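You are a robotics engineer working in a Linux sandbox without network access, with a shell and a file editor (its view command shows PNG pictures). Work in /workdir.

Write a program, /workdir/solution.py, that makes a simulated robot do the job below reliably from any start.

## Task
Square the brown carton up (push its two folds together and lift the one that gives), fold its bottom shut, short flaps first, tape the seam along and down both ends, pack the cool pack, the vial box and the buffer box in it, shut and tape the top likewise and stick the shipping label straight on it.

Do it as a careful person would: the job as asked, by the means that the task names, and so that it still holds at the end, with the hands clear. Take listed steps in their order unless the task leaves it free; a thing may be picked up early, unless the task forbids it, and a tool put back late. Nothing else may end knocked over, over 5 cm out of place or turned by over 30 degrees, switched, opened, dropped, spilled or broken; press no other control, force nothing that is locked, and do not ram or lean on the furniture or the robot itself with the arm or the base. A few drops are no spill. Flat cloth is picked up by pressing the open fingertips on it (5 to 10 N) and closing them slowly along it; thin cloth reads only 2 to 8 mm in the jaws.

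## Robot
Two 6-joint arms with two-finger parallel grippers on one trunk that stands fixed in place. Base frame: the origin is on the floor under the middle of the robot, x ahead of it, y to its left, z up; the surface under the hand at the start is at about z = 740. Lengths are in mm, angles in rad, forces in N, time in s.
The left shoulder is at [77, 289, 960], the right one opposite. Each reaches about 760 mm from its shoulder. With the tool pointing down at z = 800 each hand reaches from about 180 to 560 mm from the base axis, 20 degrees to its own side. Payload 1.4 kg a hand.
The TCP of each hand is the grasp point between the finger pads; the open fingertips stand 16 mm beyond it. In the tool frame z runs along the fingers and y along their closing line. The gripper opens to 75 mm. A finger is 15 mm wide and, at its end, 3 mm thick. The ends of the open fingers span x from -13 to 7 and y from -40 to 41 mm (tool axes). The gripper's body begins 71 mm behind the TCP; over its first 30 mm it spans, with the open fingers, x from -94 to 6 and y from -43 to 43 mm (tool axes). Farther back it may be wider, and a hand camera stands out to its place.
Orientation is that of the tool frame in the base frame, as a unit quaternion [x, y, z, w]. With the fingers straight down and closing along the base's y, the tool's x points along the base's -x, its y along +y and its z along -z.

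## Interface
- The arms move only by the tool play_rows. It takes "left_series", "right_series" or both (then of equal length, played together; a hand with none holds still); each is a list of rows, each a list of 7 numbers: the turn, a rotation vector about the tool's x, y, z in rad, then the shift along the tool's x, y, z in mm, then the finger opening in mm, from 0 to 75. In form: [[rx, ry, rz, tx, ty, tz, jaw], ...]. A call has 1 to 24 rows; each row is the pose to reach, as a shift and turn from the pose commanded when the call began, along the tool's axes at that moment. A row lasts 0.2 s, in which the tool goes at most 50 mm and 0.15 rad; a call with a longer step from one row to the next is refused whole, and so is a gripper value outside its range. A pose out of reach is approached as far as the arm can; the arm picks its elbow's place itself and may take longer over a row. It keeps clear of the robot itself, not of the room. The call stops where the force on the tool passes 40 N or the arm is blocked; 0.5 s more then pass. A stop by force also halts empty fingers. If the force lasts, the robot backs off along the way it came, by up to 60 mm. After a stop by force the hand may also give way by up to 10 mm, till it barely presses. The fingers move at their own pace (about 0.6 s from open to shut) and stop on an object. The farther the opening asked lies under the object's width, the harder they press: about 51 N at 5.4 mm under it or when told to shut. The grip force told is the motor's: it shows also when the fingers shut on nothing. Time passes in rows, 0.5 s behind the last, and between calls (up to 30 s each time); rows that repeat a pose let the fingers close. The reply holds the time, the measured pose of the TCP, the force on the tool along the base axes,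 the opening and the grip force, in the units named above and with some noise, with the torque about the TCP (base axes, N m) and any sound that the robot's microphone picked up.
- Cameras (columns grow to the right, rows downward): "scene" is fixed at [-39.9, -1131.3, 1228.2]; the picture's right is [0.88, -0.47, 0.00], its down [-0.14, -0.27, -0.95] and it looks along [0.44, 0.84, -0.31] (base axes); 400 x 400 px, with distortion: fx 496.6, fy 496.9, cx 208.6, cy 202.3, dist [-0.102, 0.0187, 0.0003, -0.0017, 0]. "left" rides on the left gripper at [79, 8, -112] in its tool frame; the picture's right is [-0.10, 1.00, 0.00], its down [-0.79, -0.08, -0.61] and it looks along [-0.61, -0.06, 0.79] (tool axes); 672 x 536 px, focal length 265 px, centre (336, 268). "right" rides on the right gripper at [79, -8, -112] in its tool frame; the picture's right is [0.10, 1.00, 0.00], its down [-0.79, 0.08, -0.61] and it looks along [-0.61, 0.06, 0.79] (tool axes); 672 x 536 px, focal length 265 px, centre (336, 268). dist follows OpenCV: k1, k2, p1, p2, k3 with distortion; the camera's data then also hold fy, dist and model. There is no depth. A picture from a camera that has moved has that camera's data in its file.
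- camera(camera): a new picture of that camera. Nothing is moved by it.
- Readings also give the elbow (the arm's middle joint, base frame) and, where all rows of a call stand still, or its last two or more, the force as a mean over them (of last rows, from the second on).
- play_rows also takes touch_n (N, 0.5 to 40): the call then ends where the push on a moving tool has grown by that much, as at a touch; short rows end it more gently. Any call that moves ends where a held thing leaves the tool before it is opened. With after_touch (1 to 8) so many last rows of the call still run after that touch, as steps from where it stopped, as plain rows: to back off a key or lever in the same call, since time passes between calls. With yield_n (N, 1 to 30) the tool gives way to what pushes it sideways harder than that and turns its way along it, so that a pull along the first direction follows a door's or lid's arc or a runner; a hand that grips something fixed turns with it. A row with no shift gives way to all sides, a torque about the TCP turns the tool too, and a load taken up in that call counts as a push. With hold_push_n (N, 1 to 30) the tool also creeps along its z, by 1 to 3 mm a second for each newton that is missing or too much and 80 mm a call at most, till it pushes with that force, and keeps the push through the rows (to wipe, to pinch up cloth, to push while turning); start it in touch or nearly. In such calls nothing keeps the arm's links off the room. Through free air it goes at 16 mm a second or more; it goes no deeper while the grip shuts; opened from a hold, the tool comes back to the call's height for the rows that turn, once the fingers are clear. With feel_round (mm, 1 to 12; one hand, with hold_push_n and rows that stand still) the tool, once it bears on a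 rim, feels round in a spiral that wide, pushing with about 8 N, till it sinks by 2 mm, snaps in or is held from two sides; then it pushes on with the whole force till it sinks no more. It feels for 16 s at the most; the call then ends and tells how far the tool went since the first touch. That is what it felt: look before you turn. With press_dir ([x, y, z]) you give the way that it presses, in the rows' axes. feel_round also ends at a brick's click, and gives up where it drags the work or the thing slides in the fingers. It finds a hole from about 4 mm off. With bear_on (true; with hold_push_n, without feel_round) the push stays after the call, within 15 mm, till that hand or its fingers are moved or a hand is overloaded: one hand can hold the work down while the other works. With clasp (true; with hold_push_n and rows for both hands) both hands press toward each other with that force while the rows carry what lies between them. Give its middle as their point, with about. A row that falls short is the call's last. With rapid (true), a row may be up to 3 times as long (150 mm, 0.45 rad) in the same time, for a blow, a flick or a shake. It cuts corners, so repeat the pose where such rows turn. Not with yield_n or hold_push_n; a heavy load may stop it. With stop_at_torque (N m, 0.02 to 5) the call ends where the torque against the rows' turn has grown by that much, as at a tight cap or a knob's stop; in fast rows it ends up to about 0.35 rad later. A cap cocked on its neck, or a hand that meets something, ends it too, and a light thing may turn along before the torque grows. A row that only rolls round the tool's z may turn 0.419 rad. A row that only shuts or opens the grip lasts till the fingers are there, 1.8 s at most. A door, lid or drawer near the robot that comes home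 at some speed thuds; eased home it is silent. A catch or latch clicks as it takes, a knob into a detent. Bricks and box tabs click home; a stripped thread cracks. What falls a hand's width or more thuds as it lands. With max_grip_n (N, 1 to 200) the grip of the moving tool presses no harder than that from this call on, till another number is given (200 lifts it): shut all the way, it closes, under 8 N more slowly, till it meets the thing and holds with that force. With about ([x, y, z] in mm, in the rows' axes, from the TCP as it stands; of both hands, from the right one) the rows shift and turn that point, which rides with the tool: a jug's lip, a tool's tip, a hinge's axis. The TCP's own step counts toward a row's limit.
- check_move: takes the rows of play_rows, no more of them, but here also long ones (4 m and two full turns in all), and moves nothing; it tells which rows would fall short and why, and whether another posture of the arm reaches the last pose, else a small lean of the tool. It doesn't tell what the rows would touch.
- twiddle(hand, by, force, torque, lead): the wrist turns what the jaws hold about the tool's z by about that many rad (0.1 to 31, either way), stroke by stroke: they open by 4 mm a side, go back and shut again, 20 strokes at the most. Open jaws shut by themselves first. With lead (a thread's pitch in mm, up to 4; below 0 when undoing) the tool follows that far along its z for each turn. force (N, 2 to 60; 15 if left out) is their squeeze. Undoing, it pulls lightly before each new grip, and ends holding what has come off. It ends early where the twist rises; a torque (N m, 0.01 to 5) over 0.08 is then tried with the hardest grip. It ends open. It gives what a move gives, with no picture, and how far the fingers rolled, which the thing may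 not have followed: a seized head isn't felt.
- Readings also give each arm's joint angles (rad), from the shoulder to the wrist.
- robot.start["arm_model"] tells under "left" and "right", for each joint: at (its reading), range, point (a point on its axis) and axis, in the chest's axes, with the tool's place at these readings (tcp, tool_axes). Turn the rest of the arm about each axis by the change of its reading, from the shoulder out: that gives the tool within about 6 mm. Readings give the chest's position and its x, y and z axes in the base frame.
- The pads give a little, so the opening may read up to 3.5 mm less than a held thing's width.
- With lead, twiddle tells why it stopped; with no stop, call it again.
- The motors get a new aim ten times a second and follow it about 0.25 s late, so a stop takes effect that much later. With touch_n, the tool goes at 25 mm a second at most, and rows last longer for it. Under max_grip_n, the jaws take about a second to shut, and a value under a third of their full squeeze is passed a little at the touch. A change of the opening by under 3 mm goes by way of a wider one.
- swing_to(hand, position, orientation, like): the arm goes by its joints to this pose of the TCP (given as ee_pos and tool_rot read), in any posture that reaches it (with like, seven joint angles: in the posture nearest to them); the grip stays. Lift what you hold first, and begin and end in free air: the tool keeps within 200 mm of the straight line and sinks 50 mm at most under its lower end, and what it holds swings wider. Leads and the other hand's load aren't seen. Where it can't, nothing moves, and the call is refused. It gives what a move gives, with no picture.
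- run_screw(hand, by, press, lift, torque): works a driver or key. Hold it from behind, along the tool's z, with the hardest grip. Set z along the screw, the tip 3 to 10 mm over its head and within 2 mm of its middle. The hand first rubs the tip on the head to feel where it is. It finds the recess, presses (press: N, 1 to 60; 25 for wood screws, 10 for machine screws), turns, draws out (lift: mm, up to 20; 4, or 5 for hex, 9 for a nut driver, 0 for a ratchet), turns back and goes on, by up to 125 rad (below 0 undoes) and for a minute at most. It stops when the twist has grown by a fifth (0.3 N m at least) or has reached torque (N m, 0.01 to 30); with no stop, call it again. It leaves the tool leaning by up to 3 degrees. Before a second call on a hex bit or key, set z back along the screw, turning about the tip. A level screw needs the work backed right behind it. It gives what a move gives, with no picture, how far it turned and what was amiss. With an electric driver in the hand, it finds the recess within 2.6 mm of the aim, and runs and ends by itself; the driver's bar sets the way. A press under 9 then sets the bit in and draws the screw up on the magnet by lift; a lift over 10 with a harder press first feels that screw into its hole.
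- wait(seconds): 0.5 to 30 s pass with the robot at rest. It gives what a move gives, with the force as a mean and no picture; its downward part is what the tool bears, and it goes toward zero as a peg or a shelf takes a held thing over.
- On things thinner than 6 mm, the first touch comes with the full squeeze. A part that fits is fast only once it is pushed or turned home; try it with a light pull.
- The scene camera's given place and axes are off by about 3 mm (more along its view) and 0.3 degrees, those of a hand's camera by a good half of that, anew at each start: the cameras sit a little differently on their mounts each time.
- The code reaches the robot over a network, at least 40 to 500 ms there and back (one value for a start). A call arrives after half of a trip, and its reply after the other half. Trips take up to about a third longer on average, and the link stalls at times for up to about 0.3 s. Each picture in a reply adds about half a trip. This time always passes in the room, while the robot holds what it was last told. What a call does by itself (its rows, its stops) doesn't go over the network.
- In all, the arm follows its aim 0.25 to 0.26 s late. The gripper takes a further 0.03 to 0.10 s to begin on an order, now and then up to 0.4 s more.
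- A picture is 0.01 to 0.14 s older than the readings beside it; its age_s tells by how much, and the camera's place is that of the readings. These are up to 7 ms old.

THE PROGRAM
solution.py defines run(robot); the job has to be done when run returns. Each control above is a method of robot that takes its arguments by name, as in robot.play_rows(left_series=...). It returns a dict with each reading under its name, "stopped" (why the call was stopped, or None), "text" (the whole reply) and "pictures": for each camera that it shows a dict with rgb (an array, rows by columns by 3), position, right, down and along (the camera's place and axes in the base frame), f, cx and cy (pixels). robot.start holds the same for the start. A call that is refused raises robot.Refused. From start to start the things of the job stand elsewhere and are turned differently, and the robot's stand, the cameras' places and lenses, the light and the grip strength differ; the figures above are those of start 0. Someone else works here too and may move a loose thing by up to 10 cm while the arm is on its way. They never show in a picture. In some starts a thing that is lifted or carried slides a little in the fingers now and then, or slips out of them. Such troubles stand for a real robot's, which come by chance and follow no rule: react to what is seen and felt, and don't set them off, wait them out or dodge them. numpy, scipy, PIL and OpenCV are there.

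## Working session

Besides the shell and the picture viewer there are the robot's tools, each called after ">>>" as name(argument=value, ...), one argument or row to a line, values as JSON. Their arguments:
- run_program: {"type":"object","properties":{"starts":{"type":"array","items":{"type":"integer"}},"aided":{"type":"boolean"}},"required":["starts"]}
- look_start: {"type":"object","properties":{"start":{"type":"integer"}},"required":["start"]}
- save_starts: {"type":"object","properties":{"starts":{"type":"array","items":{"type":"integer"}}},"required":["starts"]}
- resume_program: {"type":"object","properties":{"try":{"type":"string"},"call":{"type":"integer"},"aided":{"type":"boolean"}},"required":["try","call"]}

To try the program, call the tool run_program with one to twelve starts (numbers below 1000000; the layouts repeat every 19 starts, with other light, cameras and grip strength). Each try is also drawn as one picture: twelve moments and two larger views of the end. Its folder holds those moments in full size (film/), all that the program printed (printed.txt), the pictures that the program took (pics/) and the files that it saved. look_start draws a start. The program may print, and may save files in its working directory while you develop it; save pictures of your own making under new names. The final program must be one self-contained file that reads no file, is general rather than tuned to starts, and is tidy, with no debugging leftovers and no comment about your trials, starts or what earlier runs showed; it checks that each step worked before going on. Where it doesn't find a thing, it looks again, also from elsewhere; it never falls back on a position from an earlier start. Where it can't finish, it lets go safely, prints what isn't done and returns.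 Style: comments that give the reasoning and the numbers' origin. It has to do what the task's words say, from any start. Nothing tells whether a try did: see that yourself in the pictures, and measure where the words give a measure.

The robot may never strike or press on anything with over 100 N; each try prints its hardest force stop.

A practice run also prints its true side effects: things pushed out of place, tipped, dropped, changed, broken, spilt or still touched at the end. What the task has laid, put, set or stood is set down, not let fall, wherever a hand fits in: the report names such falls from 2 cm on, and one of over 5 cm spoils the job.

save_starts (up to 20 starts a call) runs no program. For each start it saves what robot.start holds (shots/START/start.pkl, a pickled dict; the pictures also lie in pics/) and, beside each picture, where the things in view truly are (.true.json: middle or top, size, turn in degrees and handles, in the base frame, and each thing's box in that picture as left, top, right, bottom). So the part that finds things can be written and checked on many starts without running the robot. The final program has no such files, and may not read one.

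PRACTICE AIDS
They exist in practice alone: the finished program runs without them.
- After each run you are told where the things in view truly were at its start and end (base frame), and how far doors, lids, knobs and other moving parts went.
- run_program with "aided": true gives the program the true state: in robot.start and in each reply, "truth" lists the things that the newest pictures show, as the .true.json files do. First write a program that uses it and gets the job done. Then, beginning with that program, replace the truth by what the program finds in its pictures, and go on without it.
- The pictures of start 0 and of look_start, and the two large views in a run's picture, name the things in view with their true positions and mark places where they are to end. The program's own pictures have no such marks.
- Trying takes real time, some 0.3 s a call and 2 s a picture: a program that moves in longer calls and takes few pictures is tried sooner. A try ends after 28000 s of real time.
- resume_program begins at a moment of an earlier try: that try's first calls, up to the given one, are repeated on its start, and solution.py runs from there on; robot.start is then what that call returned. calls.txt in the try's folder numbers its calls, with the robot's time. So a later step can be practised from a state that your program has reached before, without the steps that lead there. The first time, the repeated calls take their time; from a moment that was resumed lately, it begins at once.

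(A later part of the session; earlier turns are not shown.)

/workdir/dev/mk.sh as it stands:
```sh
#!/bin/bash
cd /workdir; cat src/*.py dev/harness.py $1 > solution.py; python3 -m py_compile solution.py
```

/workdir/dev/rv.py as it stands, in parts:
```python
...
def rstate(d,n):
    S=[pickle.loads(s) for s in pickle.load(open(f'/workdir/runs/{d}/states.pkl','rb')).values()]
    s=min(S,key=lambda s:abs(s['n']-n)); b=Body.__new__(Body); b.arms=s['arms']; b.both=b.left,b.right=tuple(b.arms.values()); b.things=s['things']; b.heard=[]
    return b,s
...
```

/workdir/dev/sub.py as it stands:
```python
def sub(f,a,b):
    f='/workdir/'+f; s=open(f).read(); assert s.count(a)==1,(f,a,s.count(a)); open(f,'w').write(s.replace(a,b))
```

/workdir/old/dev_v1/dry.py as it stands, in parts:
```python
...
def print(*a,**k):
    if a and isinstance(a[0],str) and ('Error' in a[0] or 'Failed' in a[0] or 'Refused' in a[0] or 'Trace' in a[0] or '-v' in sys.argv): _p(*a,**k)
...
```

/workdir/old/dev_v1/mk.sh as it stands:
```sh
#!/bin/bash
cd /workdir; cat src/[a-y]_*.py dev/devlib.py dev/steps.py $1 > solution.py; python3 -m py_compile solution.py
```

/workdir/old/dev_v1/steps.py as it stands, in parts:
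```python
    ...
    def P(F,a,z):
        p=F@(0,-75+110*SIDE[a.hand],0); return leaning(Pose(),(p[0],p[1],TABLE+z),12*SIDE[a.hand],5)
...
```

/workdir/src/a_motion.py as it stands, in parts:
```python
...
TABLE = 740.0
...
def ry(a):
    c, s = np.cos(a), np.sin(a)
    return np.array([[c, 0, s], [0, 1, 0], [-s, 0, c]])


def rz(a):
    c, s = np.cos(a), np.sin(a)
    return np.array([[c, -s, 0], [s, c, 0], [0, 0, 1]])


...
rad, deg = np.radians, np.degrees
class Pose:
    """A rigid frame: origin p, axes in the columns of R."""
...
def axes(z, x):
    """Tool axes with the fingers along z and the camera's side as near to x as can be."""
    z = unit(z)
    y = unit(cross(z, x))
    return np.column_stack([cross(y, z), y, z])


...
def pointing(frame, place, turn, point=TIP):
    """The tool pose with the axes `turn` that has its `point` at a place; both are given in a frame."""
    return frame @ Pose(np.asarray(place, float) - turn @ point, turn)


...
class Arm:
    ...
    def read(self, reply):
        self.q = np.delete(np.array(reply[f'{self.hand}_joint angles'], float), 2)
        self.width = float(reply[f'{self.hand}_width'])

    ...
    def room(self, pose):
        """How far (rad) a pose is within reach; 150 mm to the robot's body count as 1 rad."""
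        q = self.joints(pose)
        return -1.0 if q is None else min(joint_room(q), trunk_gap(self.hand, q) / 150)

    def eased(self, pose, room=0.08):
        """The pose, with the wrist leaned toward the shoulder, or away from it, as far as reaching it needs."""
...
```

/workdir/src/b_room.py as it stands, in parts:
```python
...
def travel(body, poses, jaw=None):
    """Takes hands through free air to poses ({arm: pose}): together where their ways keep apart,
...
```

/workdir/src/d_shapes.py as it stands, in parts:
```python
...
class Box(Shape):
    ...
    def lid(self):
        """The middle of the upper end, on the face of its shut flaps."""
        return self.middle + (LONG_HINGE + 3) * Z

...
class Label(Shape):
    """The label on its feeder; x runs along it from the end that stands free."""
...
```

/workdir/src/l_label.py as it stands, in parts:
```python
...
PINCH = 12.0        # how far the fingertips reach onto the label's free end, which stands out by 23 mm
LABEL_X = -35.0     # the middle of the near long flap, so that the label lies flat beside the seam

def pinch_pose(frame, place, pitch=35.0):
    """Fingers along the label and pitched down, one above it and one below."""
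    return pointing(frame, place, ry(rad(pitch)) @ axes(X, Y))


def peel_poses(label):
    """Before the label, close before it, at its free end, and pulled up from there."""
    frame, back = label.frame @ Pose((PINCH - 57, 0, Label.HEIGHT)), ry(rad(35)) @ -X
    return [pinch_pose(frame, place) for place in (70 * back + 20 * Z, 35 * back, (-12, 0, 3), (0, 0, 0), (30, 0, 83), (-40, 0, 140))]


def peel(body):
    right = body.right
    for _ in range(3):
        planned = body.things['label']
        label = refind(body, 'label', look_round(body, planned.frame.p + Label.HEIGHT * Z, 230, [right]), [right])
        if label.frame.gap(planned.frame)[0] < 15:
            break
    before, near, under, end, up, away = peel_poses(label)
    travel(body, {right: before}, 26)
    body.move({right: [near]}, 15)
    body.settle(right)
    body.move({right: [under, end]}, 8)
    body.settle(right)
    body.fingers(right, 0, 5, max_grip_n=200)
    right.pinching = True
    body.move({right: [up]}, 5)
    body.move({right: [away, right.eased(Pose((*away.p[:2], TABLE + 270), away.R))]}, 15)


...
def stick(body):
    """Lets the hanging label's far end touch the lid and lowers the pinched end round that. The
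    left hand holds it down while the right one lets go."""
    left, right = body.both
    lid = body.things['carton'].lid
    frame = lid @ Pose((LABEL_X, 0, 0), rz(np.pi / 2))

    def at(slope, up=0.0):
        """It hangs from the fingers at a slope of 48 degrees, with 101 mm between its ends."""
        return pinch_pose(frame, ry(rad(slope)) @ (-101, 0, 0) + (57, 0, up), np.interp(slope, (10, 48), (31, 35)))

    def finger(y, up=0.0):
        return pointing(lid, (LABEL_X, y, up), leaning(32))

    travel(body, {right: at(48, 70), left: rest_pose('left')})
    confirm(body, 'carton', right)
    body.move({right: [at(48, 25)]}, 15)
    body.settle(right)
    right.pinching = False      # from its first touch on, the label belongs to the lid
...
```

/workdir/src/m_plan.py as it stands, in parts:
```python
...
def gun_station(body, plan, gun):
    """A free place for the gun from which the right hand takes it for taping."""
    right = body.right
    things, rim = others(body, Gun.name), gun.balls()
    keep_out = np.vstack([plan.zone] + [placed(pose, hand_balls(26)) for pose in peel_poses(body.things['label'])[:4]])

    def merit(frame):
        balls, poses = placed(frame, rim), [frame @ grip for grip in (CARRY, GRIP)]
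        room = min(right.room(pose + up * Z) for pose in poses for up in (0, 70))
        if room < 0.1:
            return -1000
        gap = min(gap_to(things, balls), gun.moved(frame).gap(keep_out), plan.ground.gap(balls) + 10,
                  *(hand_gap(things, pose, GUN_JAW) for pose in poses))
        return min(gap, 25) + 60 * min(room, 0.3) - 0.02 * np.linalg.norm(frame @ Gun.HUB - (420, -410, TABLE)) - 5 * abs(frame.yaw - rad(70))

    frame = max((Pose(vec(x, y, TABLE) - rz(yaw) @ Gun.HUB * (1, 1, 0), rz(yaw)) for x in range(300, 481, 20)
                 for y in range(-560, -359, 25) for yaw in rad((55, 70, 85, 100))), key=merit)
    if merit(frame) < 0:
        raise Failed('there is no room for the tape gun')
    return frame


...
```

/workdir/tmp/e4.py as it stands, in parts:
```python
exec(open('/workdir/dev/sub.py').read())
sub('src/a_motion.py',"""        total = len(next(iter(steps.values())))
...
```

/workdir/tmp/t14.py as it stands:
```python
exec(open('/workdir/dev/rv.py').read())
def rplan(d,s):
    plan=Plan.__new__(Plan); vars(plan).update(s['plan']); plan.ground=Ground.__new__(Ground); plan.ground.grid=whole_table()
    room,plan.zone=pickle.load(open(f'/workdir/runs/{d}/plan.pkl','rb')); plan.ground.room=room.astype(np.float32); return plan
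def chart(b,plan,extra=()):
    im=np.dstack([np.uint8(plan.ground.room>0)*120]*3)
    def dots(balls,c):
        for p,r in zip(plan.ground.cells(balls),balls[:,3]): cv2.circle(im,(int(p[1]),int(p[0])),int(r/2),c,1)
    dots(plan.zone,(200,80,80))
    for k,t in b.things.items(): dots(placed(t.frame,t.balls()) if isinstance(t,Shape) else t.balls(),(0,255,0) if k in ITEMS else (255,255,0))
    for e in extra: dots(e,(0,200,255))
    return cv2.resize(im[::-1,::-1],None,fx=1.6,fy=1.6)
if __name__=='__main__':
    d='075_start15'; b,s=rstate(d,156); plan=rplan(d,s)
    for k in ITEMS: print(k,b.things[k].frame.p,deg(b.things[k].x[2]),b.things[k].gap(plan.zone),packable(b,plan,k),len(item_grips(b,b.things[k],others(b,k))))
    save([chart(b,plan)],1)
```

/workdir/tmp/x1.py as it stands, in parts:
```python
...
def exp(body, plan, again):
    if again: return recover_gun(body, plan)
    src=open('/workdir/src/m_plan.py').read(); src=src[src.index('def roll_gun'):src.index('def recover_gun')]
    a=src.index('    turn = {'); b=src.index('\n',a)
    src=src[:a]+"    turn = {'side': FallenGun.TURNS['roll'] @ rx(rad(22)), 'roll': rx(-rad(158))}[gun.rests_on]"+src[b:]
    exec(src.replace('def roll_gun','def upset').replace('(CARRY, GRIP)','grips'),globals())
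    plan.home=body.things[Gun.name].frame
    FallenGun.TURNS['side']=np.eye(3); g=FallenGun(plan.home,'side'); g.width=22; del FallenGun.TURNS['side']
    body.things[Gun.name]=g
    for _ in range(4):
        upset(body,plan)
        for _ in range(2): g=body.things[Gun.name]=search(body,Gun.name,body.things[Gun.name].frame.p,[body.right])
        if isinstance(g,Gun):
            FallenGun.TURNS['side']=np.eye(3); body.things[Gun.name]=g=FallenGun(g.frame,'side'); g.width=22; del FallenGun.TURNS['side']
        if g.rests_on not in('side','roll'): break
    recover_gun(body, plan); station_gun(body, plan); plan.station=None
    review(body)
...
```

```bash
cd /workdir && cat > tmp/e5.py <<'EOF'
exec(open('/workdir/dev/sub.py').read())
f='src/l_label.py'
sub(f,'''def pinch_pose(frame, place, pitch=35.0):
    """Fingers along the label and pitched down, one above it and one below."""
    return pointing(frame, place, ry(rad(pitch)) @ axes(X, Y))


def peel_poses(label):
    """Before the label, close before it, at its free end, and pulled up from there."""
    frame, back = label.frame @ Pose((PINCH - 57, 0, Label.HEIGHT)), ry(rad(35)) @ -X
    return [pinch_pose(frame, place) for place in (70 * back + 20 * Z, 35 * back, (-12, 0, 3), (0, 0, 0), (30, 0, 83), (-40, 0, 140))]
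''','''def pinch_pose(frame, place, pitch, swivel):
    """Fingers along the label and pitched down, one above it and one below. They may be
    swivelled in their pads' plane, which leaves the label's bend as it is."""
    return pointing(frame, place, ry(rad(pitch)) @ rz(rad(swivel)) @ axes(X, Y))


def peel_way(body):
    """The poses before the label, close before it, at its free end and pulled up from there; and
    the least swivel (degrees) with which the wrist reaches them."""
    frame, back = body.things['label'].frame @ Pose((PINCH - 57, 0, Label.HEIGHT)), ry(rad(35)) @ -X
    for swivel in (0, 5, 10, 15, 20):
        poses = [pinch_pose(frame, place, 35, swivel) for place in (55 * back + 12 * Z, 33 * back, (-12, 0, 3), (0, 0, 0), (30, 0, 83), (-20, 0, 140))]
        if min(map(body.right.room, poses)) > 0.05:
            break
    return poses, swivel
''')
sub(f,"    before, near, under, end, up, away = peel_poses(label)\n","    before, near, under, end, up, away = peel_way(body)[0]\n")
sub(f,"peel_poses(body.things['label'])\n    travel(body, {right: away})","peel_way(body)[0]\n    travel(body, {right: away})")
sub(f,"""    frame = lid @ Pose((LABEL_X, 0, 0), rz(np.pi / 2))

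    def at(slope, up=0.0):
        \"\"\"It hangs from the fingers at a slope of 48 degrees, with 101 mm between its ends.\"\"\"
        return pinch_pose(frame, ry(rad(slope)) @ (-101, 0, 0) + (57, 0, up), np.interp(slope, (10, 48), (31, 35)))
""","""    frame, swivel = lid @ Pose((LABEL_X, 0, 0), rz(np.pi / 2)), peel_way(body)[1]

    def at(slope, up=0.0):
        \"\"\"It hangs from the fingers at a slope of 48 degrees, with 101 mm between its ends.
        Swivelled fingers have to stay steeper, to keep their roots off the lid.\"\"\"
        pitch = np.interp(slope, (10, 48), (31 + 0.6 * swivel, 35))
        return pinch_pose(frame, ry(rad(slope)) @ (-101, 0, 0) + (57, 0, up), pitch, swivel)
""")
sub('src/m_plan.py',"peel_poses(body.things['label'])[:4]","peel_way(body)[0][:4]")
EOF
python3 tmp/e5.py; dev/mk.sh; grep -n FAILED runs/075_start13/log.txt | cut -c1-200 | head -5; cat > tmp/t27.py <<'EOF'
exec(open('/workdir/tmp/t14.py').read().split("if __name__")[0])
for n in (11,13,14,10):
    d=sorted(glob.glob(f'/workdir/runs/07[4-6]_start{n}'))[-1].split('/')[-1]
    b,s=rstate(d,70); P,sw=peel_way(b); r=b.right; print(n,sw,[round(r.room(p),2) for p in P], round(r.room(r.eased(Pose((*P[-1].p[:2],TABLE+270),P[-1].R))),2))
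EOF
python3 tmp/t27.py; OUT=tmp/o.png timeout 500 python3 dev/dry.py 14
```

```text
2:#70 t128  FAILED the pictures do not agree survey:2533
60:#350 t723  FAILED a long flap has slipped from under the hand fold_long_flaps:1944 < seal:2081 < seal_bottom:2585
74:#415 t839  FAILED the move was stopped: right hand out of reach, approached as far as the arm can play:429 < fingers:436 < put:1549 < tape_half:2031 < seal:2082 < seal_bottom:2585
77:#432 t882  FAILED the carton does not stand as it should measure:1490 < seal:2065 < seal_bottom:2585
11 0 [np.float64(0.12), np.float64(0.15), np.float64(0.17), np.float64(0.18), np.float64(0.21), np.float64(0.16)] 0.16
13 0 [np.float64(0.06), np.float64(0.08), np.float64(0.1), np.float64(0.11), np.float64(0.14), np.float64(0.09)] 0.09
14 10 [np.float64(0.05), np.float64(0.09), np.float64(0.12), np.float64(0.15), np.float64(0.19), np.float64(0.11)] 0.11
10 0 [np.float64(0.28), np.float64(0.28), np.float64(0.29), np.float64(0.29), np.float64(0.3), np.float64(0.29)] 0.29
14 The carton is packed, taped and labelled.
   sim 1328 calls 563 cpu 83 [368.  20. 740.]
```

```bash
cd /workdir && dev/mk.sh tmp/x1.py && mkdir -p bak && cp -r src bak/src_078
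```

```text
(no output)
```

>>> run_program(
  starts=[1,3,5,6,7,11,13,14,15,17],
  aided=true,
)

```text
start 1: the program ran to its end; ended at 2372 s after 1101 calls; force stops 0; side effects: none; picture: runs/078_start1/film.png
truly, at the start (base frame, mm): brown carton middle [388.0, -58.0, 742.0], turned -71.0 degrees; cool pack middle [566.0, 289.0, 752.0], turned 1.0 degrees; brown carton inside top [345.0, -72.0, 818.0], turned -71.0 degrees; vial box middle [351.0, 140.0, 760.0], turned -13.0 degrees; buffer box middle [521.0, 178.0, 758.0], turned -118.0 degrees; shipping label middle [612.0, -324.0, 815.0], turned -90.0 degrees; brown carton front bottom flap middle [304.0, -87.0, 742.0], turned to 0.0 degrees (shut 90.0, open 0.0); brown carton left bottom flap middle [296.0, -52.0, 748.0], turned to 0.0 degrees (shut 90.0, open 0.0); brown carton back bottom flap middle [352.0, -228.0, 751.0], turned to 0.0 degrees (shut 90.0, open 0.0); brown carton left wall middle [376.0, -25.0, 748.0], turned to 2.0 degrees (shut 90.0, open 0.0); brown carton right bottom flap middle [367.0, -260.0, 744.0], turned to -0.0 degrees (shut 90.0, open 0.0); brown carton back wall middle [436.0, -200.0, 751.0], turned to 178.0 degrees (shut 90.0, open 0.0); brown carton right wall middle [448.0, -233.0, 744.0], turned to 2.0 degrees (shut 90.0, open 0.0); brown carton left top flap middle [456.0, 3.0, 748.0], turned to 0.0 degrees (shut 90.0, open 0.0); brown carton front top flap middle [472.0, -29.0, 742.0], turned to 0.0 degrees (shut 90.0, open 0.0); brown carton back top flap middle [520.0, -171.0, 751.0], turned to 0.0 degrees (shut 90.0, open 0.0)
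truly, at the end (base frame, mm): brown carton middle [441.0, 30.0, 792.0], turned -89.0 degrees; shipping label middle [325.0, 32.0, 845.0], turned 1.0 degrees; brown carton left top flap middle [363.0, 102.0, 839.0], turned to 89.8 degrees (shut 90.0, open 0.0); brown carton right top flap middle [365.0, -46.0, 839.0], turned to 89.8 degrees (shut 90.0, open 0.0); brown carton right wall middle [366.0, -84.0, 792.0], turned to 89.6 degrees (shut 90.0, open 0.0); brown carton left wall middle [362.0, 140.0, 792.0], turned to 89.6 degrees (shut 90.0, open 0.0); brown carton back top flap middle [325.0, 27.0, 843.0], turned to 89.7 degrees (shut 90.0, open 0.0); brown carton front top flap middle [403.0, 29.0, 843.0], turned to 90.1 degrees (shut 90.0, open 0.0); brown carton back wall middle [287.0, 26.0, 792.0], turned to 90.4 degrees (shut 90.0, open 0.0); red tape gun middle [371.0, -465.0, 769.0], turned 70.0 degrees; label feeder middle [638.0, -324.0, 777.0], turned -90.0 degrees; leaflet middle [714.0, 0.0, 873.0], turned -92.0 degrees
truly, parts that move: brown carton front bottom flap turns from 90 (shut) to 0 (open) degrees: 0 at the start, 0 to 90.5 on the way, 90 at the end; brown carton left bottom flap turns from 90 (shut) to 0 (open) degrees: 0 at the start, 0 to 145.3 on the way, 89.7 at the end; brown carton back bottom flap turns from 90 (shut) to 0 (open) degrees: 0 at the start, -0.9 to 90.6 on the way, 90 at the end; brown carton left wall turns from 90 (shut) to 0 (open) degrees: 2 at the start, 2 to 135 on the way, 89.6 at the end; brown carton right bottom flap turns from 90 (shut) to 0 (open) degrees: -0 at the start, -0.1 to 145 on the way, 89.7 at the end; brown carton back wall turns from 90 (shut) to 0 (open) degrees: 178 at the start, 45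 to 178 on the way, 90.4 at the end; brown carton right wall turns from 90 (shut) to 0 (open) degrees: 2 at the start, 2 to 135 on the way, 89.6 at the end; brown carton left top flap turns from 90 (shut) to 0 (open) degrees: 0 at the start, 0 to 101.6 on the way, 89.8 at the end
Trouble: the tape gun does not lie on its side
Trouble: the tape gun does not lie on its side
Trouble: the move was stopped: stopped in row 16 (right hand): the held thing left the tool; the commanded pose is now the measured one
dev stop

start 3: the program ran to its end; ended at 1428 s after 713 calls; force stops 0; side effects: none; picture: runs/078_start3/film.png
truly, at the start (base frame, mm): brown carton middle [415.0, -25.0, 742.0], turned -90.0 degrees; cool pack middle [505.0, 304.0, 752.0], turned -60.0 degrees; brown carton inside top [370.0, -25.0, 818.0], turned -90.0 degrees; vial box middle [415.0, 123.0, 760.0], turned 2.0 degrees; buffer box middle [621.0, 170.0, 758.0], turned -95.0 degrees; shipping label middle [600.0, -325.0, 815.0], turned -90.0 degrees; brown carton back bottom flap middle [326.0, -175.0, 751.0], turned to 0.0 degrees (shut 90.0, open 0.0); brown carton front bottom flap middle [326.0, -25.0, 742.0], turned to 0.0 degrees (shut 90.0, open 0.0); brown carton back wall middle [415.0, -175.0, 751.0], turned to 178.0 degrees (shut 90.0, open 0.0); brown carton left bottom flap middle [330.0, 10.0, 748.0], turned to 0.0 degrees (shut 90.0, open 0.0); brown carton left wall middle [415.0, 10.0, 748.0], turned to 2.0 degrees (shut 90.0, open 0.0); brown carton back top flap middle [504.0, -175.0, 751.0], turned to 0.0 degrees (shut 90.0, open 0.0); brown carton front top flap middle [504.0, -25.0, 742.0], turned to 0.0 degrees (shut 90.0, open 0.0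); brown carton left top flap middle [500.0, 10.0, 748.0], turned to 0.0 degrees (shut 90.0, open 0.0); red tape gun middle [439.0, -451.0, 769.0], turned 10.0 degrees; label feeder middle [626.0, -325.0, 777.0], turned -90.0 degrees
truly, at the end (base frame, mm): brown carton middle [441.0, 27.0, 792.0], turned -88.0 degrees; shipping label middle [328.0, 27.0, 845.0], turned 2.0 degrees; red tape gun middle [441.0, -450.0, 769.0], turned 10.0 degrees; brown carton left wall middle [361.0, 137.0, 792.0], turned to 90.3 degrees (shut 90.0, open 0.0); brown carton left top flap middle [362.0, 99.0, 839.0], turned to 89.8 degrees (shut 90.0, open 0.0); label feeder middle [626.0, -325.0, 777.0], turned -90.0 degrees; brown carton right wall middle [368.0, -87.0, 792.0], turned to 90.3 degrees (shut 90.0, open 0.0); brown carton right top flap middle [367.0, -48.0, 839.0], turned to 89.8 degrees (shut 90.0, open 0.0); brown carton back top flap middle [326.0, 25.0, 843.0], turned to 90.0 degrees (shut 90.0, open 0.0); brown carton front top flap middle [403.0, 26.0, 843.0], turned to 90.2 degrees (shut 90.0, open 0.0)
truly, parts that move: brown carton back bottom flap turns from 90 (shut) to 0 (open) degrees: 0 at the start, -0.2 to 90.6 on the way, 90 at the end; brown carton front bottom flap turns from 90 (shut) to 0 (open) degrees: 0 at the start, 0 to 90.6 on the way, 90 at the end; brown carton back wall turns from 90 (shut) to 0 (open) degrees: 178 at the start, 45 to 178 on the way, 89.7 at the end; brown carton left bottom flap turns from 90 (shut) to 0 (open) degrees: 0 at the start, 0 to 145.5 on the way, 89.7 at the end; brown carton left wall turns from 90 (shut) to 0 (open) degrees: 2 at the start, 2 to 135 on the way, 90.3 at the end; brown carton back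 top flap turns from 90 (shut) to 0 (open) degrees: 0 at the start, -2.7 to 90.4 on the way, 90 at the end; brown carton front top flap turns from 90 (shut) to 0 (open) degrees: 0 at the start, -1.9 to 90.3 on the way, 90.2 at the end; brown carton left top flap turns from 90 (shut) to 0 (open) degrees: 0 at the start, 0 to 101.7 on the way, 89.8 at the end
The carton is packed, taped and labelled.

start 5: the program ran to its end; ended at 1110 s after 554 calls; force stops 2, the hardest at 40 N; side effects: none; picture: runs/078_start5/film.png
truly, at the start (base frame, mm): brown carton middle [450.0, -10.0, 742.0], turned -88.0 degrees; cool pack middle [457.0, 330.0, 752.0], turned -12.0 degrees; brown carton inside top [405.0, -12.0, 818.0], turned -88.0 degrees; vial box middle [437.0, 212.0, 760.0], turned -17.0 degrees; buffer box middle [648.0, 206.0, 758.0], turned -141.0 degrees; shipping label middle [650.0, -275.0, 815.0], turned -90.0 degrees; brown carton back bottom flap middle [367.0, -163.0, 751.0], turned to 0.0 degrees (shut 90.0, open 0.0); brown carton front bottom flap middle [361.0, -14.0, 742.0], turned to 0.0 degrees (shut 90.0, open 0.0); brown carton left bottom flap middle [364.0, 22.0, 748.0], turned to 0.0 degrees (shut 90.0, open 0.0); brown carton right bottom flap middle [372.0, -198.0, 744.0], turned to -0.0 degrees (shut 90.0, open 0.0); brown carton left wall middle [449.0, 25.0, 748.0], turned to 2.0 degrees (shut 90.0, open 0.0); brown carton back wall middle [455.0, -160.0, 751.0], turned to 178.0 degrees (shut 90.0, open 0.0); brown carton right wall middle [457.0, -195.0, 744.0], turned to 2.0 degrees (shut 90.0, open 0.0); brown carton left top flap middle [534.0, 28.0, 748.0], turned to 0.0 degrees (shut 90.0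, open 0.0); brown carton back top flap middle [544.0, -157.0, 751.0], turned to 0.0 degrees (shut 90.0, open 0.0); brown carton front top flap middle [539.0, -7.0, 742.0], turned to 0.0 degrees (shut 90.0, open 0.0)
truly, at the end (base frame, mm): brown carton middle [296.0, 25.0, 792.0], turned 89.0 degrees; vial box middle [347.0, 21.0, 767.0], turned -91.0 degrees; buffer box middle [557.0, 226.0, 758.0], turned -142.0 degrees; shipping label middle [650.0, -275.0, 815.0], turned -90.0 degrees; red tape gun middle [492.0, -403.0, 769.0], turned 10.0 degrees; brown carton right top flap middle [375.0, 136.0, 877.0], turned to 1.5 degrees (shut 90.0, open 0.0); brown carton left top flap middle [371.0, -86.0, 877.0], turned to 1.5 degrees (shut 90.0, open 0.0); brown carton right wall middle [375.0, 137.0, 792.0], turned to 88.3 degrees (shut 90.0, open 0.0); brown carton left wall middle [371.0, -87.0, 792.0], turned to 88.3 degrees (shut 90.0, open 0.0); brown carton front top flap middle [296.0, 25.0, 881.0], turned to 0.4 degrees (shut 90.0, open 0.0); brown carton back top flap middle [450.0, 26.0, 881.0], turned to -0.9 degrees (shut 90.0, open 0.0); label feeder middle [676.0, -275.0, 777.0], turned -90.0 degrees
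truly, parts that move: brown carton back bottom flap turns from 90 (shut) to 0 (open) degrees: 0 at the start, -1.2 to 90.6 on the way, 90.1 at the end; brown carton front bottom flap turns from 90 (shut) to 0 (open) degrees: 0 at the start, 0 to 90.5 on the way, 90.3 at the end; brown carton left bottom flap turns from 90 (shut) to 0 (open) degrees: 0 at the start, 0 to 145.9 on the way, 90 at the end; brown carton right bottom flap turns from 90 (shut) to 0 (open) degrees: -0 at the start, -0 to 146.4 on the way, 90 at the end; brown carton left wall turns from 90 (shut) to 0 (open) degrees: 2 at the start, 2 to 135 on the way, 88.3 at the end; brown carton back wall turns from 90 (shut) to 0 (open) degrees: 178 at the start, 45 to 178 on the way, 91.7 at the end; brown carton right wall turns from 90 (shut) to 0 (open) degrees: 2 at the start, 2 to 135 on the way, 88.3 at the end; brown carton left top flap turns from 90 (shut) to 0 (open) degrees: 0 at the start, 0 to 1.6 on the way, 1.5 at the end
Trouble: the move was stopped: stopped in row 1 (left hand): the held thing left the tool; the commanded pose is now the measured one
Trouble: the buffer box is not where it was
Trouble: the move was stopped: stopped in row 4 (left hand): the force on the tool passed its limit at 40 N (the readings are from after the stop); the commanded pose is now the measured one
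Trouble: the move was stopped: stopped in row 3 (left hand): the force on the tool passed its limit at 40 N (the readings are from after the stop); the commanded pose is now the measured one
Not done: packing the three items; shutting and taping its top; sticking the label on

start 6: the program ran to its end; ended at 1845 s after 1001 calls; force stops 0; side effects: none; picture: runs/078_start6/film.png
truly, at the start (base frame, mm): brown carton middle [365.0, -142.0, 742.0], turned -105.0 degrees; cool pack middle [276.0, 215.0, 752.0], turned 59.0 degrees; brown carton inside top [321.0, -131.0, 818.0], turned -105.0 degrees; vial box middle [282.0, 71.0, 760.0], turned 60.0 degrees; buffer box middle [427.0, 134.0, 758.0], turned 61.0 degrees; shipping label middle [538.0, -436.0, 815.0], turned -101.0 degrees; brown carton back wall middle [327.0, -288.0, 751.0], turned to 178.0 degrees (shut 90.0, open 0.0); brown carton back bottom flap middle [241.0, -265.0, 751.0], turned to 0.0 degrees (shut 90.0, open 0.0); brown carton left wall middle [373.0, -108.0, 748.0], turned to 2.0 degrees (shut 90.0, open 0.0); brown carton front bottom flap middle [279.0, -120.0, 742.0], turned to 0.0 degrees (shut 90.0, open 0.0); brown carton back top flap middle [413.0, -310.0, 751.0], turned to 0.0 degrees (shut 90.0, open 0.0); brown carton left bottom flap middle [291.0, -87.0, 748.0], turned to 0.0 degrees (shut 90.0, open 0.0); brown carton front top flap middle [451.0, -165.0, 742.0], turned to 0.0 degrees (shut 90.0, open 0.0); brown carton left top flap middle [456.0, -130.0, 748.0], turned to 0.0 degrees (shut 90.0, open 0.0); leaflet middle [640.0, -85.0, 873.0], turned -98.0 degrees; red tape gun middle [337.0, -520.0, 769.0], turned 0.0 degrees
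truly, at the end (base frame, mm): brown carton middle [286.0, 27.0, 792.0], turned 86.0 degrees; shipping label middle [538.0, -436.0, 815.0], turned -101.0 degrees; brown carton back top flap middle [401.0, 21.0, 843.0], turned to 90.2 degrees (shut 90.0, open 0.0); brown carton front top flap middle [324.0, 24.0, 843.0], turned to 89.9 degrees (shut 90.0, open 0.0); brown carton back wall middle [439.0, 18.0, 792.0], turned to 91.0 degrees (shut 90.0, open 0.0); brown carton right top flap middle [369.0, 96.0, 839.0], turned to 89.9 degrees (shut 90.0, open 0.0); brown carton right wall middle [371.0, 134.0, 792.0], turned to 89.0 degrees (shut 90.0, open 0.0); leaflet middle [640.0, -85.0, 873.0], turned -98.0 degrees
truly, parts that move: brown carton back wall turns from 90 (shut) to 0 (open) degrees: 178 at the start, 45 to 178 on the way, 91 at the end; brown carton back bottom flap turns from 90 (shut) to 0 (open) degrees: 0 at the start, -1.1 to 90.4 on the way, 90 at the end; brown carton left wall turns from 90 (shut) to 0 (open) degrees: 2 at the start, 2 to 135 on the way, 89 at the end; brown carton front bottom flap turns from 90 (shut) to 0 (open) degrees: 0 at the start, 0 to 90.4 on the way, 90 at the end; brown carton back top flap turns from 90 (shut) to 0 (open) degrees: 0 at the start, -1.1 to 90.3 on the way, 90.2 at the end; brown carton left bottom flap turns from 90 (shut) to 0 (open) degrees: 0 at the start, 0 to 144.5 on the way, 89.7 at the end; brown carton front top flap turns from 90 (shut) to 0 (open) degrees: 0 at the start, -2.1 to 90.3 on the way, 89.9 at the end; brown carton left top flap turns from 90 (shut) to 0 (open) degrees: 0 at the start, 0 to 101.6 on the way, 89.9 at the end
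dev stop

start 7: the program ran to its end; ended at 1382 s after 659 calls; force stops 0; side effects: none; picture: runs/078_start7/film.png
truly, at the start (base frame, mm): brown carton middle [415.0, 75.0, 742.0], turned -90.0 degrees; cool pack middle [554.0, 380.0, 752.0], turned 157.0 degrees; brown carton inside top [370.0, 75.0, 818.0], turned -90.0 degrees; vial box middle [370.0, 260.0, 760.0], turned -2.0 degrees; buffer box middle [502.0, 255.0, 758.0], turned -47.0 degrees; shipping label middle [600.0, -225.0, 815.0], turned -90.0 degrees; brown carton back bottom flap middle [326.0, -75.0, 751.0], turned to 0.0 degrees (shut 90.0, open 0.0); brown carton left bottom flap middle [330.0, 110.0, 748.0], turned to 0.0 degrees (shut 90.0, open 0.0); brown carton back wall middle [415.0, -75.0, 751.0], turned to 178.0 degrees (shut 90.0, open 0.0); brown carton front bottom flap middle [326.0, 75.0, 742.0], turned to 0.0 degrees (shut 90.0, open 0.0); brown carton left wall middle [415.0, 110.0, 748.0], turned to 2.0 degrees (shut 90.0, open 0.0); brown carton back top flap middle [504.0, -75.0, 751.0], turned to 0.0 degrees (shut 90.0, open 0.0); brown carton left top flap middle [500.0, 110.0, 748.0], turned to 0.0 degrees (shut 90.0, open 0.0); brown carton front top flap middle [504.0, 75.0, 742.0], turned to 0.0 degrees (shut 90.0, open 0.0); red tape gun middle [439.0, -351.0, 769.0], turned 10.0 degrees; label feeder middle [626.0, -225.0, 777.0], turned -90.0 degrees
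truly, at the end (base frame, mm): brown carton middle [450.0, 19.0, 866.0], turned 91.0 degrees; cool pack middle [538.0, 409.0, 752.0], turned 155.0 degrees; brown carton inside top [374.0, 17.0, 911.0], turned 91.0 degrees; vial box middle [333.0, 301.0, 760.0], turned 45.0 degrees; buffer box middle [502.0, 255.0, 758.0], turned -47.0 degrees; shipping label middle [589.0, -203.0, 815.0], turned -102.0 degrees; red tape gun middle [440.0, -353.0, 769.0], turned 10.0 degrees; brown carton right wall middle [371.0, 131.0, 866.0], turned to 87.9 degrees (shut 90.0, open 0.0); brown carton right bottom flap middle [370.0, 93.0, 913.0], turned to 90.0 degrees (shut 90.0, open 0.0); brown carton left wall middle [376.0, -93.0, 866.0], turned to 87.9 degrees (shut 90.0, open 0.0); brown carton right top flap middle [371.0, 130.0, 782.0], turned to 1.0 degrees (shut 90.0, open 0.0); brown carton left bottom flap middle [376.0, -54.0, 913.0], turned to 90.0 degrees (shut 90.0, open 0.0); brown carton left top flap middle [376.0, -92.0, 782.0], turned to 1.4 degrees (shut 90.0, open 0.0); rotor bucket middle [575.0, -650.0, 784.0], turned -95.0 degrees; brown carton back bottom flap middle [335.0, 21.0, 917.0], turned to 90.3 degrees (shut 90.0, open 0.0); brown carton front bottom flap middle [412.0, 18.0, 917.0], turned to 90.2 degrees (shut 90.0, open 0.0)
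truly, parts that move: brown carton back bottom flap turns from 90 (shut) to 0 (open) degrees: 0 at the start, -0.9 to 90.4 on the way, 90.3 at the end; brown carton left bottom flap turns from 90 (shut) to 0 (open) degrees: 0 at the start, 0 to 144.2 on the way, 90 at the end; brown carton back wall turns from 90 (shut) to 0 (open) degrees: 178 at the start, 45 to 178 on the way, 92.1 at the end; brown carton front bottom flap turns from 90 (shut) to 0 (open) degrees: 0 at the start, 0 to 90.3 on the way, 90.2 at the end; brown carton left wall turns from 90 (shut) to 0 (open) degrees: 2 at the start, 2 to 135 on the way, 87.9 at the end; brown carton back top flap turns from 90 (shut) to 0 (open) degrees: 0 at the start, -14.1 to 3.2 on the way, -0.9 at the end; brown carton left top flap turns from 90 (shut) to 0 (open) degrees: 0 at the start, 0 to 2.1 on the way, 1.4 at the end; brown carton front top flap turns from 90 (shut) to 0 (open) degrees: 0 at the start, -0.8 to 14.2 on the way, 2 at the end
Trouble: the tape gun has slipped out
Trouble: a hand does not get to its place
Trouble: a hand does not get to its place
Trouble: a hand does not get to its place
Not done: packing the three items; shutting and taping its top; sticking the label on

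start 11: the program ran to its end; ended at 1578 s after 783 calls; force stops 0; side effects: none; picture: runs/078_start11/film.png
truly, at the start (base frame, mm): brown carton middle [326.0, 18.0, 742.0], turned -90.0 degrees; cool pack middle [325.0, 331.0, 752.0], turned 95.0 degrees; brown carton inside top [282.0, 18.0, 818.0], turned -90.0 degrees; vial box middle [238.0, 208.0, 760.0], turned -103.0 degrees; buffer box middle [509.0, -86.0, 758.0], turned -110.0 degrees; shipping label middle [546.0, -297.0, 815.0], turned -112.0 degrees; brown carton back wall middle [326.0, -131.0, 751.0], turned to 178.0 degrees (shut 90.0, open 0.0); brown carton back bottom flap middle [238.0, -132.0, 751.0], turned to 0.0 degrees (shut 90.0, open 0.0); brown carton left wall middle [326.0, 54.0, 748.0], turned to 2.0 degrees (shut 90.0, open 0.0); brown carton left bottom flap middle [241.0, 53.0, 748.0], turned to 0.0 degrees (shut 90.0, open 0.0); brown carton back top flap middle [415.0, -131.0, 751.0], turned to 0.0 degrees (shut 90.0, open 0.0); brown carton left top flap middle [411.0, 54.0, 748.0], turned to 0.0 degrees (shut 90.0, open 0.0); brown carton front bottom flap middle [237.0, 18.0, 742.0], turned to 0.0 degrees (shut 90.0, open 0.0); brown carton front top flap middle [415.0, 18.0, 742.0], turned to 0.0 degrees (shut 90.0, open 0.0); red tape gun middle [339.0, -401.0, 769.0], turned 5.0 degrees; label feeder middle [570.0, -307.0, 777.0], turned -112.0 degrees
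truly, at the end (base frame, mm): brown carton middle [438.0, 22.0, 792.0], turned -88.0 degrees; shipping label middle [323.0, 23.0, 845.0], turned 1.0 degrees; red tape gun middle [339.0, -402.0, 769.0], turned 4.0 degrees; label feeder middle [570.0, -307.0, 777.0], turned -112.0 degrees; brown carton left wall middle [358.0, 131.0, 792.0], turned to 89.9 degrees (shut 90.0, open 0.0); brown carton left top flap middle [359.0, 93.0, 839.0], turned to 89.8 degrees (shut 90.0, open 0.0); rotor bucket middle [475.0, -700.0, 784.0], turned -95.0 degrees; brown carton right wall middle [364.0, -92.0, 792.0], turned to 89.9 degrees (shut 90.0, open 0.0); brown carton right top flap middle [363.0, -54.0, 839.0], turned to 89.8 degrees (shut 90.0, open 0.0); brown carton back top flap middle [322.0, 18.0, 843.0], turned to 89.9 degrees (shut 90.0, open 0.0); brown carton front top flap middle [400.0, 21.0, 843.0], turned to 90.2 degrees (shut 90.0, open 0.0)
truly, parts that move: brown carton back wall turns from 90 (shut) to 0 (open) degrees: 178 at the start, 45 to 178 on the way, 90.1 at the end; brown carton back bottom flap turns from 90 (shut) to 0 (open) degrees: 0 at the start, -0.6 to 90.7 on the way, 90 at the end; brown carton left wall turns from 90 (shut) to 0 (open) degrees: 2 at the start, 2 to 135 on the way, 89.9 at the end; brown carton left bottom flap turns from 90 (shut) to 0 (open) degrees: 0 at the start, 0 to 141.5 on the way, 89.7 at the end; brown carton back top flap turns from 90 (shut) to 0 (open) degrees: 0 at the start, -2.1 to 90.4 on the way, 89.9 at the end; brown carton left top flap turns from 90 (shut) to 0 (open) degrees: 0 at the start, 0 to 101.6 on the way, 89.8 at the end; brown carton front bottom flap turns from 90 (shut) to 0 (open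) degrees: 0 at the start, 0 to 90.7 on the way, 90 at the end; brown carton front top flap turns from 90 (shut) to 0 (open) degrees: 0 at the start, -4.1 to 90.3 on the way, 90.2 at the end
The carton is packed, taped and labelled.

start 13: the program ran to its end; ended at 1000 s after 515 calls; force stops 0; side effects: none; picture: runs/078_start13/film.png
truly, at the start (base frame, mm): brown carton middle [487.0, -41.0, 742.0], turned -93.0 degrees; cool pack middle [504.0, 305.0, 752.0], turned -142.0 degrees; brown carton inside top [442.0, -39.0, 818.0], turned -93.0 degrees; vial box middle [403.0, 155.0, 760.0], turned -135.0 degrees; buffer box middle [676.0, -153.0, 758.0], turned 75.0 degrees; shipping label middle [697.0, -350.0, 815.0], turned -123.0 degrees; brown carton back bottom flap middle [391.0, -187.0, 751.0], turned to 0.0 degrees (shut 90.0, open 0.0); brown carton back wall middle [480.0, -191.0, 751.0], turned to 178.0 degrees (shut 90.0, open 0.0); brown carton front bottom flap middle [398.0, -37.0, 742.0], turned to 0.0 degrees (shut 90.0, open 0.0); brown carton left bottom flap middle [404.0, -2.0, 748.0], turned to 0.0 degrees (shut 90.0, open 0.0); brown carton back top flap middle [569.0, -195.0, 751.0], turned to 0.0 degrees (shut 90.0, open 0.0); brown carton left wall middle [488.0, -6.0, 748.0], turned to 2.0 degrees (shut 90.0, open 0.0); red tape gun middle [486.0, -410.0, 769.0], turned 8.0 degrees; brown carton front top flap middle [576.0, -45.0, 742.0], turned to 0.0 degrees (shut 90.0, open 0.0); brown carton left top flap middle [573.0, -10.0, 748.0], turned to 0.0 degrees (shut 90.0, open 0.0); label feeder middle [719.0, -365.0, 777.0], turned -123.0 degrees
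truly, at the end (base frame, mm): brown carton middle [458.0, 5.0, 866.0], turned 94.0 degrees; cool pack middle [504.0, 305.0, 752.0], turned -142.0 degrees; brown carton inside top [382.0, 0.0, 911.0], turned 94.0 degrees; vial box middle [353.0, 336.0, 760.0], turned 180.0 degrees; buffer box middle [676.0, -153.0, 758.0], turned 75.0 degrees; shipping label middle [697.0, -350.0, 815.0], turned -123.0 degrees; red tape gun middle [487.0, -411.0, 769.0], turned 8.0 degrees; brown carton right wall middle [374.0, 111.0, 866.0], turned to 90.0 degrees (shut 90.0, open 0.0); brown carton left wall middle [389.0, -112.0, 866.0], turned to 90.0 degrees (shut 90.0, open 0.0); brown carton right bottom flap middle [377.0, 73.0, 913.0], turned to 89.9 degrees (shut 90.0, open 0.0); brown carton left bottom flap middle [387.0, -74.0, 913.0], turned to 89.9 degrees (shut 90.0, open 0.0); brown carton right top flap middle [374.0, 111.0, 782.0], turned to -0.0 degrees (shut 90.0, open 0.0); brown carton left top flap middle [389.0, -111.0, 782.0], turned to 1.3 degrees (shut 90.0, open 0.0); brown carton back bottom flap middle [343.0, -3.0, 917.0], turned to 90.0 degrees (shut 90.0, open 0.0); brown carton front bottom flap middle [420.0, 2.0, 917.0], turned to 90.2 degrees (shut 90.0, open 0.0); brown carton back wall middle [305.0, -6.0, 866.0], turned to 90.0 degrees (shut 90.0, open 0.0)
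truly, parts that move: brown carton back bottom flap turns from 90 (shut) to 0 (open) degrees: 0 at the start, -0.1 to 90.4 on the way, 90 at the end; brown carton back wall turns from 90 (shut) to 0 (open) degrees: 178 at the start, 45 to 178 on the way, 90 at the end; brown carton front bottom flap turns from 90 (shut) to 0 (open) degrees: 0 at the start, 0 to 90.2 on the way, 90.2 at the end; brown carton left bottom flap turns from 90 (shut) to 0 (open) degrees: 0 at the start, 0 to 145.7 on the way, 89.9 at the end; brown carton back top flap turns from 90 (shut) to 0 (open) degrees: 0 at the start, -0.2 to 4.2 on the way, 0.8 at the end; brown carton left wall turns from 90 (shut) to 0 (open) degrees: 2 at the start, 2 to 135 on the way, 90 at the end; brown carton front top flap turns from 90 (shut) to 0 (open) degrees: 0 at the start, -1.6 to 1.6 on the way, -0.4 at the end; brown carton left top flap turns from 90 (shut) to 0 (open) degrees: 0 at the start, 0 to 2.4 on the way, 1.3 at the end
Trouble: the move was stopped: stopped in row 12 (right hand): the arm was blocked; the commanded pose is now the measured one
Trouble: the move was stopped: stopped in row 12 (right hand): the arm was blocked; the commanded pose is now the measured one
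Trouble: the move was stopped: stopped in row 12 (right hand): the arm was blocked; the commanded pose is now the measured one
Not done: shutting and taping its bottom; turning it over; packing the three items; shutting and taping its top; sticking the label on

start 14: the program ran to its end; ended at 1641 s after 791 calls; force stops 0; side effects: none; picture: runs/078_start14/film.png
truly, at the start (base frame, mm): brown carton middle [445.0, 120.0, 742.0], turned -88.0 degrees; cool pack middle [386.0, 321.0, 752.0], turned -14.0 degrees; brown carton inside top [400.0, 118.0, 818.0], turned -88.0 degrees; vial box middle [267.0, 296.0, 760.0], turned 81.0 degrees; buffer box middle [544.0, 335.0, 758.0], turned 97.0 degrees; shipping label middle [493.0, -216.0, 815.0], turned -111.0 degrees; brown carton back bottom flap middle [361.0, -33.0, 751.0], turned to 0.0 degrees (shut 90.0, open 0.0); brown carton front bottom flap middle [356.0, 117.0, 742.0], turned to 0.0 degrees (shut 90.0, open 0.0); brown carton left bottom flap middle [359.0, 152.0, 748.0], turned to 0.0 degrees (shut 90.0, open 0.0); brown carton back wall middle [450.0, -30.0, 751.0], turned to 178.0 degrees (shut 90.0, open 0.0); brown carton left wall middle [444.0, 155.0, 748.0], turned to 2.0 degrees (shut 90.0, open 0.0); brown carton back top flap middle [539.0, -27.0, 751.0], turned to 0.0 degrees (shut 90.0, open 0.0); brown carton front top flap middle [534.0, 122.0, 742.0], turned to 0.0 degrees (shut 90.0, open 0.0); brown carton left top flap middle [529.0, 157.0, 748.0], turned to 0.0 degrees (shut 90.0, open 0.0); label feeder middle [517.0, -225.0, 777.0], turned -111.0 degrees
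truly, at the end (base frame, mm): brown carton middle [420.0, 45.0, 792.0], turned -87.0 degrees; shipping label middle [305.0, 39.0, 845.0], turned 3.0 degrees; red tape gun middle [447.0, -415.0, 769.0], turned -2.0 degrees; brown carton left wall middle [337.0, 151.0, 792.0], turned to 89.0 degrees (shut 90.0, open 0.0); brown carton left top flap middle [340.0, 113.0, 839.0], turned to 89.8 degrees (shut 90.0, open 0.0); label feeder middle [517.0, -225.0, 777.0], turned -111.0 degrees; brown carton front top flap middle [382.0, 43.0, 843.0], turned to 90.1 degrees (shut 90.0, open 0.0); rotor bucket middle [525.0, -700.0, 784.0], turned -95.0 degrees; brown carton right wall middle [350.0, -72.0, 792.0], turned to 89.0 degrees (shut 90.0, open 0.0); brown carton back top flap middle [305.0, 36.0, 843.0], turned to 89.9 degrees (shut 90.0, open 0.0); brown carton right top flap middle [347.0, -34.0, 839.0], turned to 89.8 degrees (shut 90.0, open 0.0); brown carton back wall middle [267.0, 34.0, 792.0], turned to 91.0 degrees (shut 90.0, open 0.0)
truly, parts that move: brown carton back bottom flap turns from 90 (shut) to 0 (open) degrees: 0 at the start, -4.2 to 90.4 on the way, 90 at the end; brown carton front bottom flap turns from 90 (shut) to 0 (open) degrees: 0 at the start, 0 to 90.4 on the way, 90 at the end; brown carton left bottom flap turns from 90 (shut) to 0 (open) degrees: 0 at the start, -2.5 to 145.1 on the way, 89.7 at the end; brown carton back wall turns from 90 (shut) to 0 (open) degrees: 178 at the start, 45 to 178 on the way, 91 at the end; brown carton left wall turns from 90 (shut) to 0 (open) degrees: 2 at the start, 2 to 135 on the way, 89 at the end; brown carton back top flap turns from 90 (shut) to 0 (open) degrees: 0 at the start,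 -2.4 to 90.4 on the way, 89.9 at the end; brown carton front top flap turns from 90 (shut) to 0 (open) degrees: 0 at the start, -4.3 to 90.3 on the way, 90.1 at the end; brown carton left top flap turns from 90 (shut) to 0 (open) degrees: 0 at the start, 0 to 101.8 on the way, 89.8 at the end
The carton is packed, taped and labelled.

start 15: the program ran to its end; ended at 2233 s after 1001 calls; force stops 0; side effects: sample carton back top is still touched; picture: runs/078_start15/film.png
truly, at the start (base frame, mm): brown carton middle [372.0, -136.0, 742.0], turned -69.0 degrees; cool pack middle [387.0, 201.0, 752.0], turned -125.0 degrees; brown carton inside top [330.0, -152.0, 818.0], turned -69.0 degrees; vial box middle [321.0, 57.0, 760.0], turned -23.0 degrees; buffer box middle [508.0, 124.0, 758.0], turned 127.0 degrees; shipping label middle [568.0, -421.0, 815.0], turned -88.0 degrees; brown carton front bottom flap middle [289.0, -167.0, 742.0], turned to 0.0 degrees (shut 90.0, open 0.0); brown carton left bottom flap middle [280.0, -133.0, 748.0], turned to 0.0 degrees (shut 90.0, open 0.0); brown carton back bottom flap middle [342.0, -308.0, 751.0], turned to 0.0 degrees (shut 90.0, open 0.0); brown carton left wall middle [359.0, -103.0, 748.0], turned to 2.0 degrees (shut 90.0, open 0.0); brown carton back wall middle [425.0, -276.0, 751.0], turned to 178.0 degrees (shut 90.0, open 0.0); brown carton right bottom flap middle [359.0, -339.0, 744.0], turned to -0.0 degrees (shut 90.0, open 0.0); brown carton front top flap middle [455.0, -104.0, 742.0], turned to 0.0 degrees (shut 90.0, open 0.0); brown carton left top flap middle [439.0, -73.0, 748.0], turned to 0.0 degrees (shut 90.0, open 0.0); brown carton back top flap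 middle [508.0, -244.0, 751.0], turned to 0.0 degrees (shut 90.0, open 0.0); label feeder middle [594.0, -420.0, 777.0], turned -88.0 degrees
truly, at the end (base frame, mm): brown carton middle [289.0, 29.0, 792.0], turned 85.0 degrees; shipping label middle [568.0, -421.0, 815.0], turned -88.0 degrees; brown carton back top flap middle [404.0, 19.0, 843.0], turned to 90.1 degrees (shut 90.0, open 0.0); brown carton front top flap middle [327.0, 26.0, 843.0], turned to 89.5 degrees (shut 90.0, open 0.0); brown carton left top flap middle [360.0, -51.0, 839.0], turned to 89.8 degrees (shut 90.0, open 0.0); brown carton back wall middle [442.0, 16.0, 792.0], turned to 89.9 degrees (shut 90.0, open 0.0); brown carton right top flap middle [371.0, 96.0, 839.0], turned to 89.8 degrees (shut 90.0, open 0.0); brown carton left wall middle [356.0, -89.0, 792.0], turned to 90.1 degrees (shut 90.0, open 0.0); brown carton right wall middle [374.0, 134.0, 792.0], turned to 90.1 degrees (shut 90.0, open 0.0); leaflet middle [689.0, -69.0, 873.0], turned -93.0 degrees
truly, parts that move: brown carton front bottom flap turns from 90 (shut) to 0 (open) degrees: 0 at the start, 0 to 90.5 on the way, 90 at the end; brown carton left bottom flap turns from 90 (shut) to 0 (open) degrees: 0 at the start, 0 to 144.1 on the way, 89.7 at the end; brown carton back bottom flap turns from 90 (shut) to 0 (open) degrees: 0 at the start, -0.5 to 90.6 on the way, 90 at the end; brown carton left wall turns from 90 (shut) to 0 (open) degrees: 2 at the start, 2 to 135 on the way, 90.1 at the end; brown carton back wall turns from 90 (shut) to 0 (open) degrees: 178 at the start, 45 to 178 on the way, 89.9 at the end; brown carton right bottom flap turns from 90 (shut) to 0 (open) degrees: -0 at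 the start, -0 to 145 on the way, 89.7 at the end; brown carton front top flap turns from 90 (shut) to 0 (open) degrees: 0 at the start, -1.7 to 90.3 on the way, 89.5 at the end; brown carton left top flap turns from 90 (shut) to 0 (open) degrees: 0 at the start, 0 to 101.8 on the way, 89.8 at the end
dev stop

start 17: the program ran to its end; ended at 2022 s after 1001 calls; force stops 0; side effects: sample carton back top is still touched; sample carton front top is still touched; picture: runs/078_start17/film.png
truly, at the start (base frame, mm): brown carton middle [393.0, -149.0, 742.0], turned -77.0 degrees; cool pack middle [232.0, 78.0, 752.0], turned 159.0 degrees; brown carton inside top [350.0, -159.0, 818.0], turned -77.0 degrees; vial box middle [474.0, 169.0, 760.0], turned 21.0 degrees; buffer box middle [362.0, 43.0, 758.0], turned -100.0 degrees; shipping label middle [538.0, -459.0, 815.0], turned -87.0 degrees; brown carton back bottom flap middle [340.0, -315.0, 751.0], turned to 0.0 degrees (shut 90.0, open 0.0); brown carton front bottom flap middle [307.0, -169.0, 742.0], turned to 0.0 degrees (shut 90.0, open 0.0); brown carton left bottom flap middle [302.0, -134.0, 748.0], turned to 0.0 degrees (shut 90.0, open 0.0); brown carton right bottom flap middle [352.0, -348.0, 744.0], turned to -0.0 degrees (shut 90.0, open 0.0); brown carton back wall middle [427.0, -295.0, 751.0], turned to 178.0 degrees (shut 90.0, open 0.0); brown carton left wall middle [385.0, -115.0, 748.0], turned to 2.0 degrees (shut 90.0, open 0.0); brown carton right wall middle [435.0, -329.0, 744.0], turned to 2.0 degrees (shut 90.0, open 0.0); brown carton left top flap middle [468.0, -95.0, 748.0], turned to 0.0 degrees (shut 90.0, open 0.0); brown carton back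 top flap middle [514.0, -275.0, 751.0], turned to 0.0 degrees (shut 90.0, open 0.0); brown carton front top flap middle [480.0, -129.0, 742.0], turned to 0.0 degrees (shut 90.0, open 0.0)
truly, at the end (base frame, mm): brown carton middle [286.0, 27.0, 792.0], turned 86.0 degrees; shipping label middle [538.0, -459.0, 815.0], turned -87.0 degrees; brown carton back top flap middle [401.0, 19.0, 843.0], turned to 90.1 degrees (shut 90.0, open 0.0); brown carton front top flap middle [324.0, 24.0, 843.0], turned to 89.7 degrees (shut 90.0, open 0.0); brown carton right top flap middle [368.0, 95.0, 839.0], turned to 89.8 degrees (shut 90.0, open 0.0); brown carton left top flap middle [357.0, -52.0, 839.0], turned to 89.8 degrees (shut 90.0, open 0.0); brown carton right wall middle [371.0, 133.0, 792.0], turned to 89.5 degrees (shut 90.0, open 0.0); brown carton left wall middle [354.0, -90.0, 792.0], turned to 89.5 degrees (shut 90.0, open 0.0); leaflet middle [659.0, -51.0, 873.0], turned -94.0 degrees; red tape gun middle [434.0, -420.0, 769.0], turned 72.0 degrees
truly, parts that move: brown carton back bottom flap turns from 90 (shut) to 0 (open) degrees: 0 at the start, -0.5 to 90.8 on the way, 90 at the end; brown carton front bottom flap turns from 90 (shut) to 0 (open) degrees: 0 at the start, 0 to 90.7 on the way, 90 at the end; brown carton left bottom flap turns from 90 (shut) to 0 (open) degrees: 0 at the start, 0 to 147.6 on the way, 89.7 at the end; brown carton right bottom flap turns from 90 (shut) to 0 (open) degrees: -0 at the start, -0 to 145.5 on the way, 89.7 at the end; brown carton back wall turns from 90 (shut) to 0 (open) degrees: 178 at the start, 45 to 178 on the way, 90.5 at the end; brown carton left wall turns from 90 (shut) to 0 (open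) degrees: 2 at the start, 2 to 135 on the way, 89.5 at the end; brown carton right wall turns from 90 (shut) to 0 (open) degrees: 2 at the start, 2 to 135 on the way, 89.5 at the end; brown carton left top flap turns from 90 (shut) to 0 (open) degrees: 0 at the start, 0 to 101.8 on the way, 89.8 at the end
Trouble: the move was stopped: stopped in row 11 (right hand): the held thing left the tool; the commanded pose is now the measured one
dev stop
```

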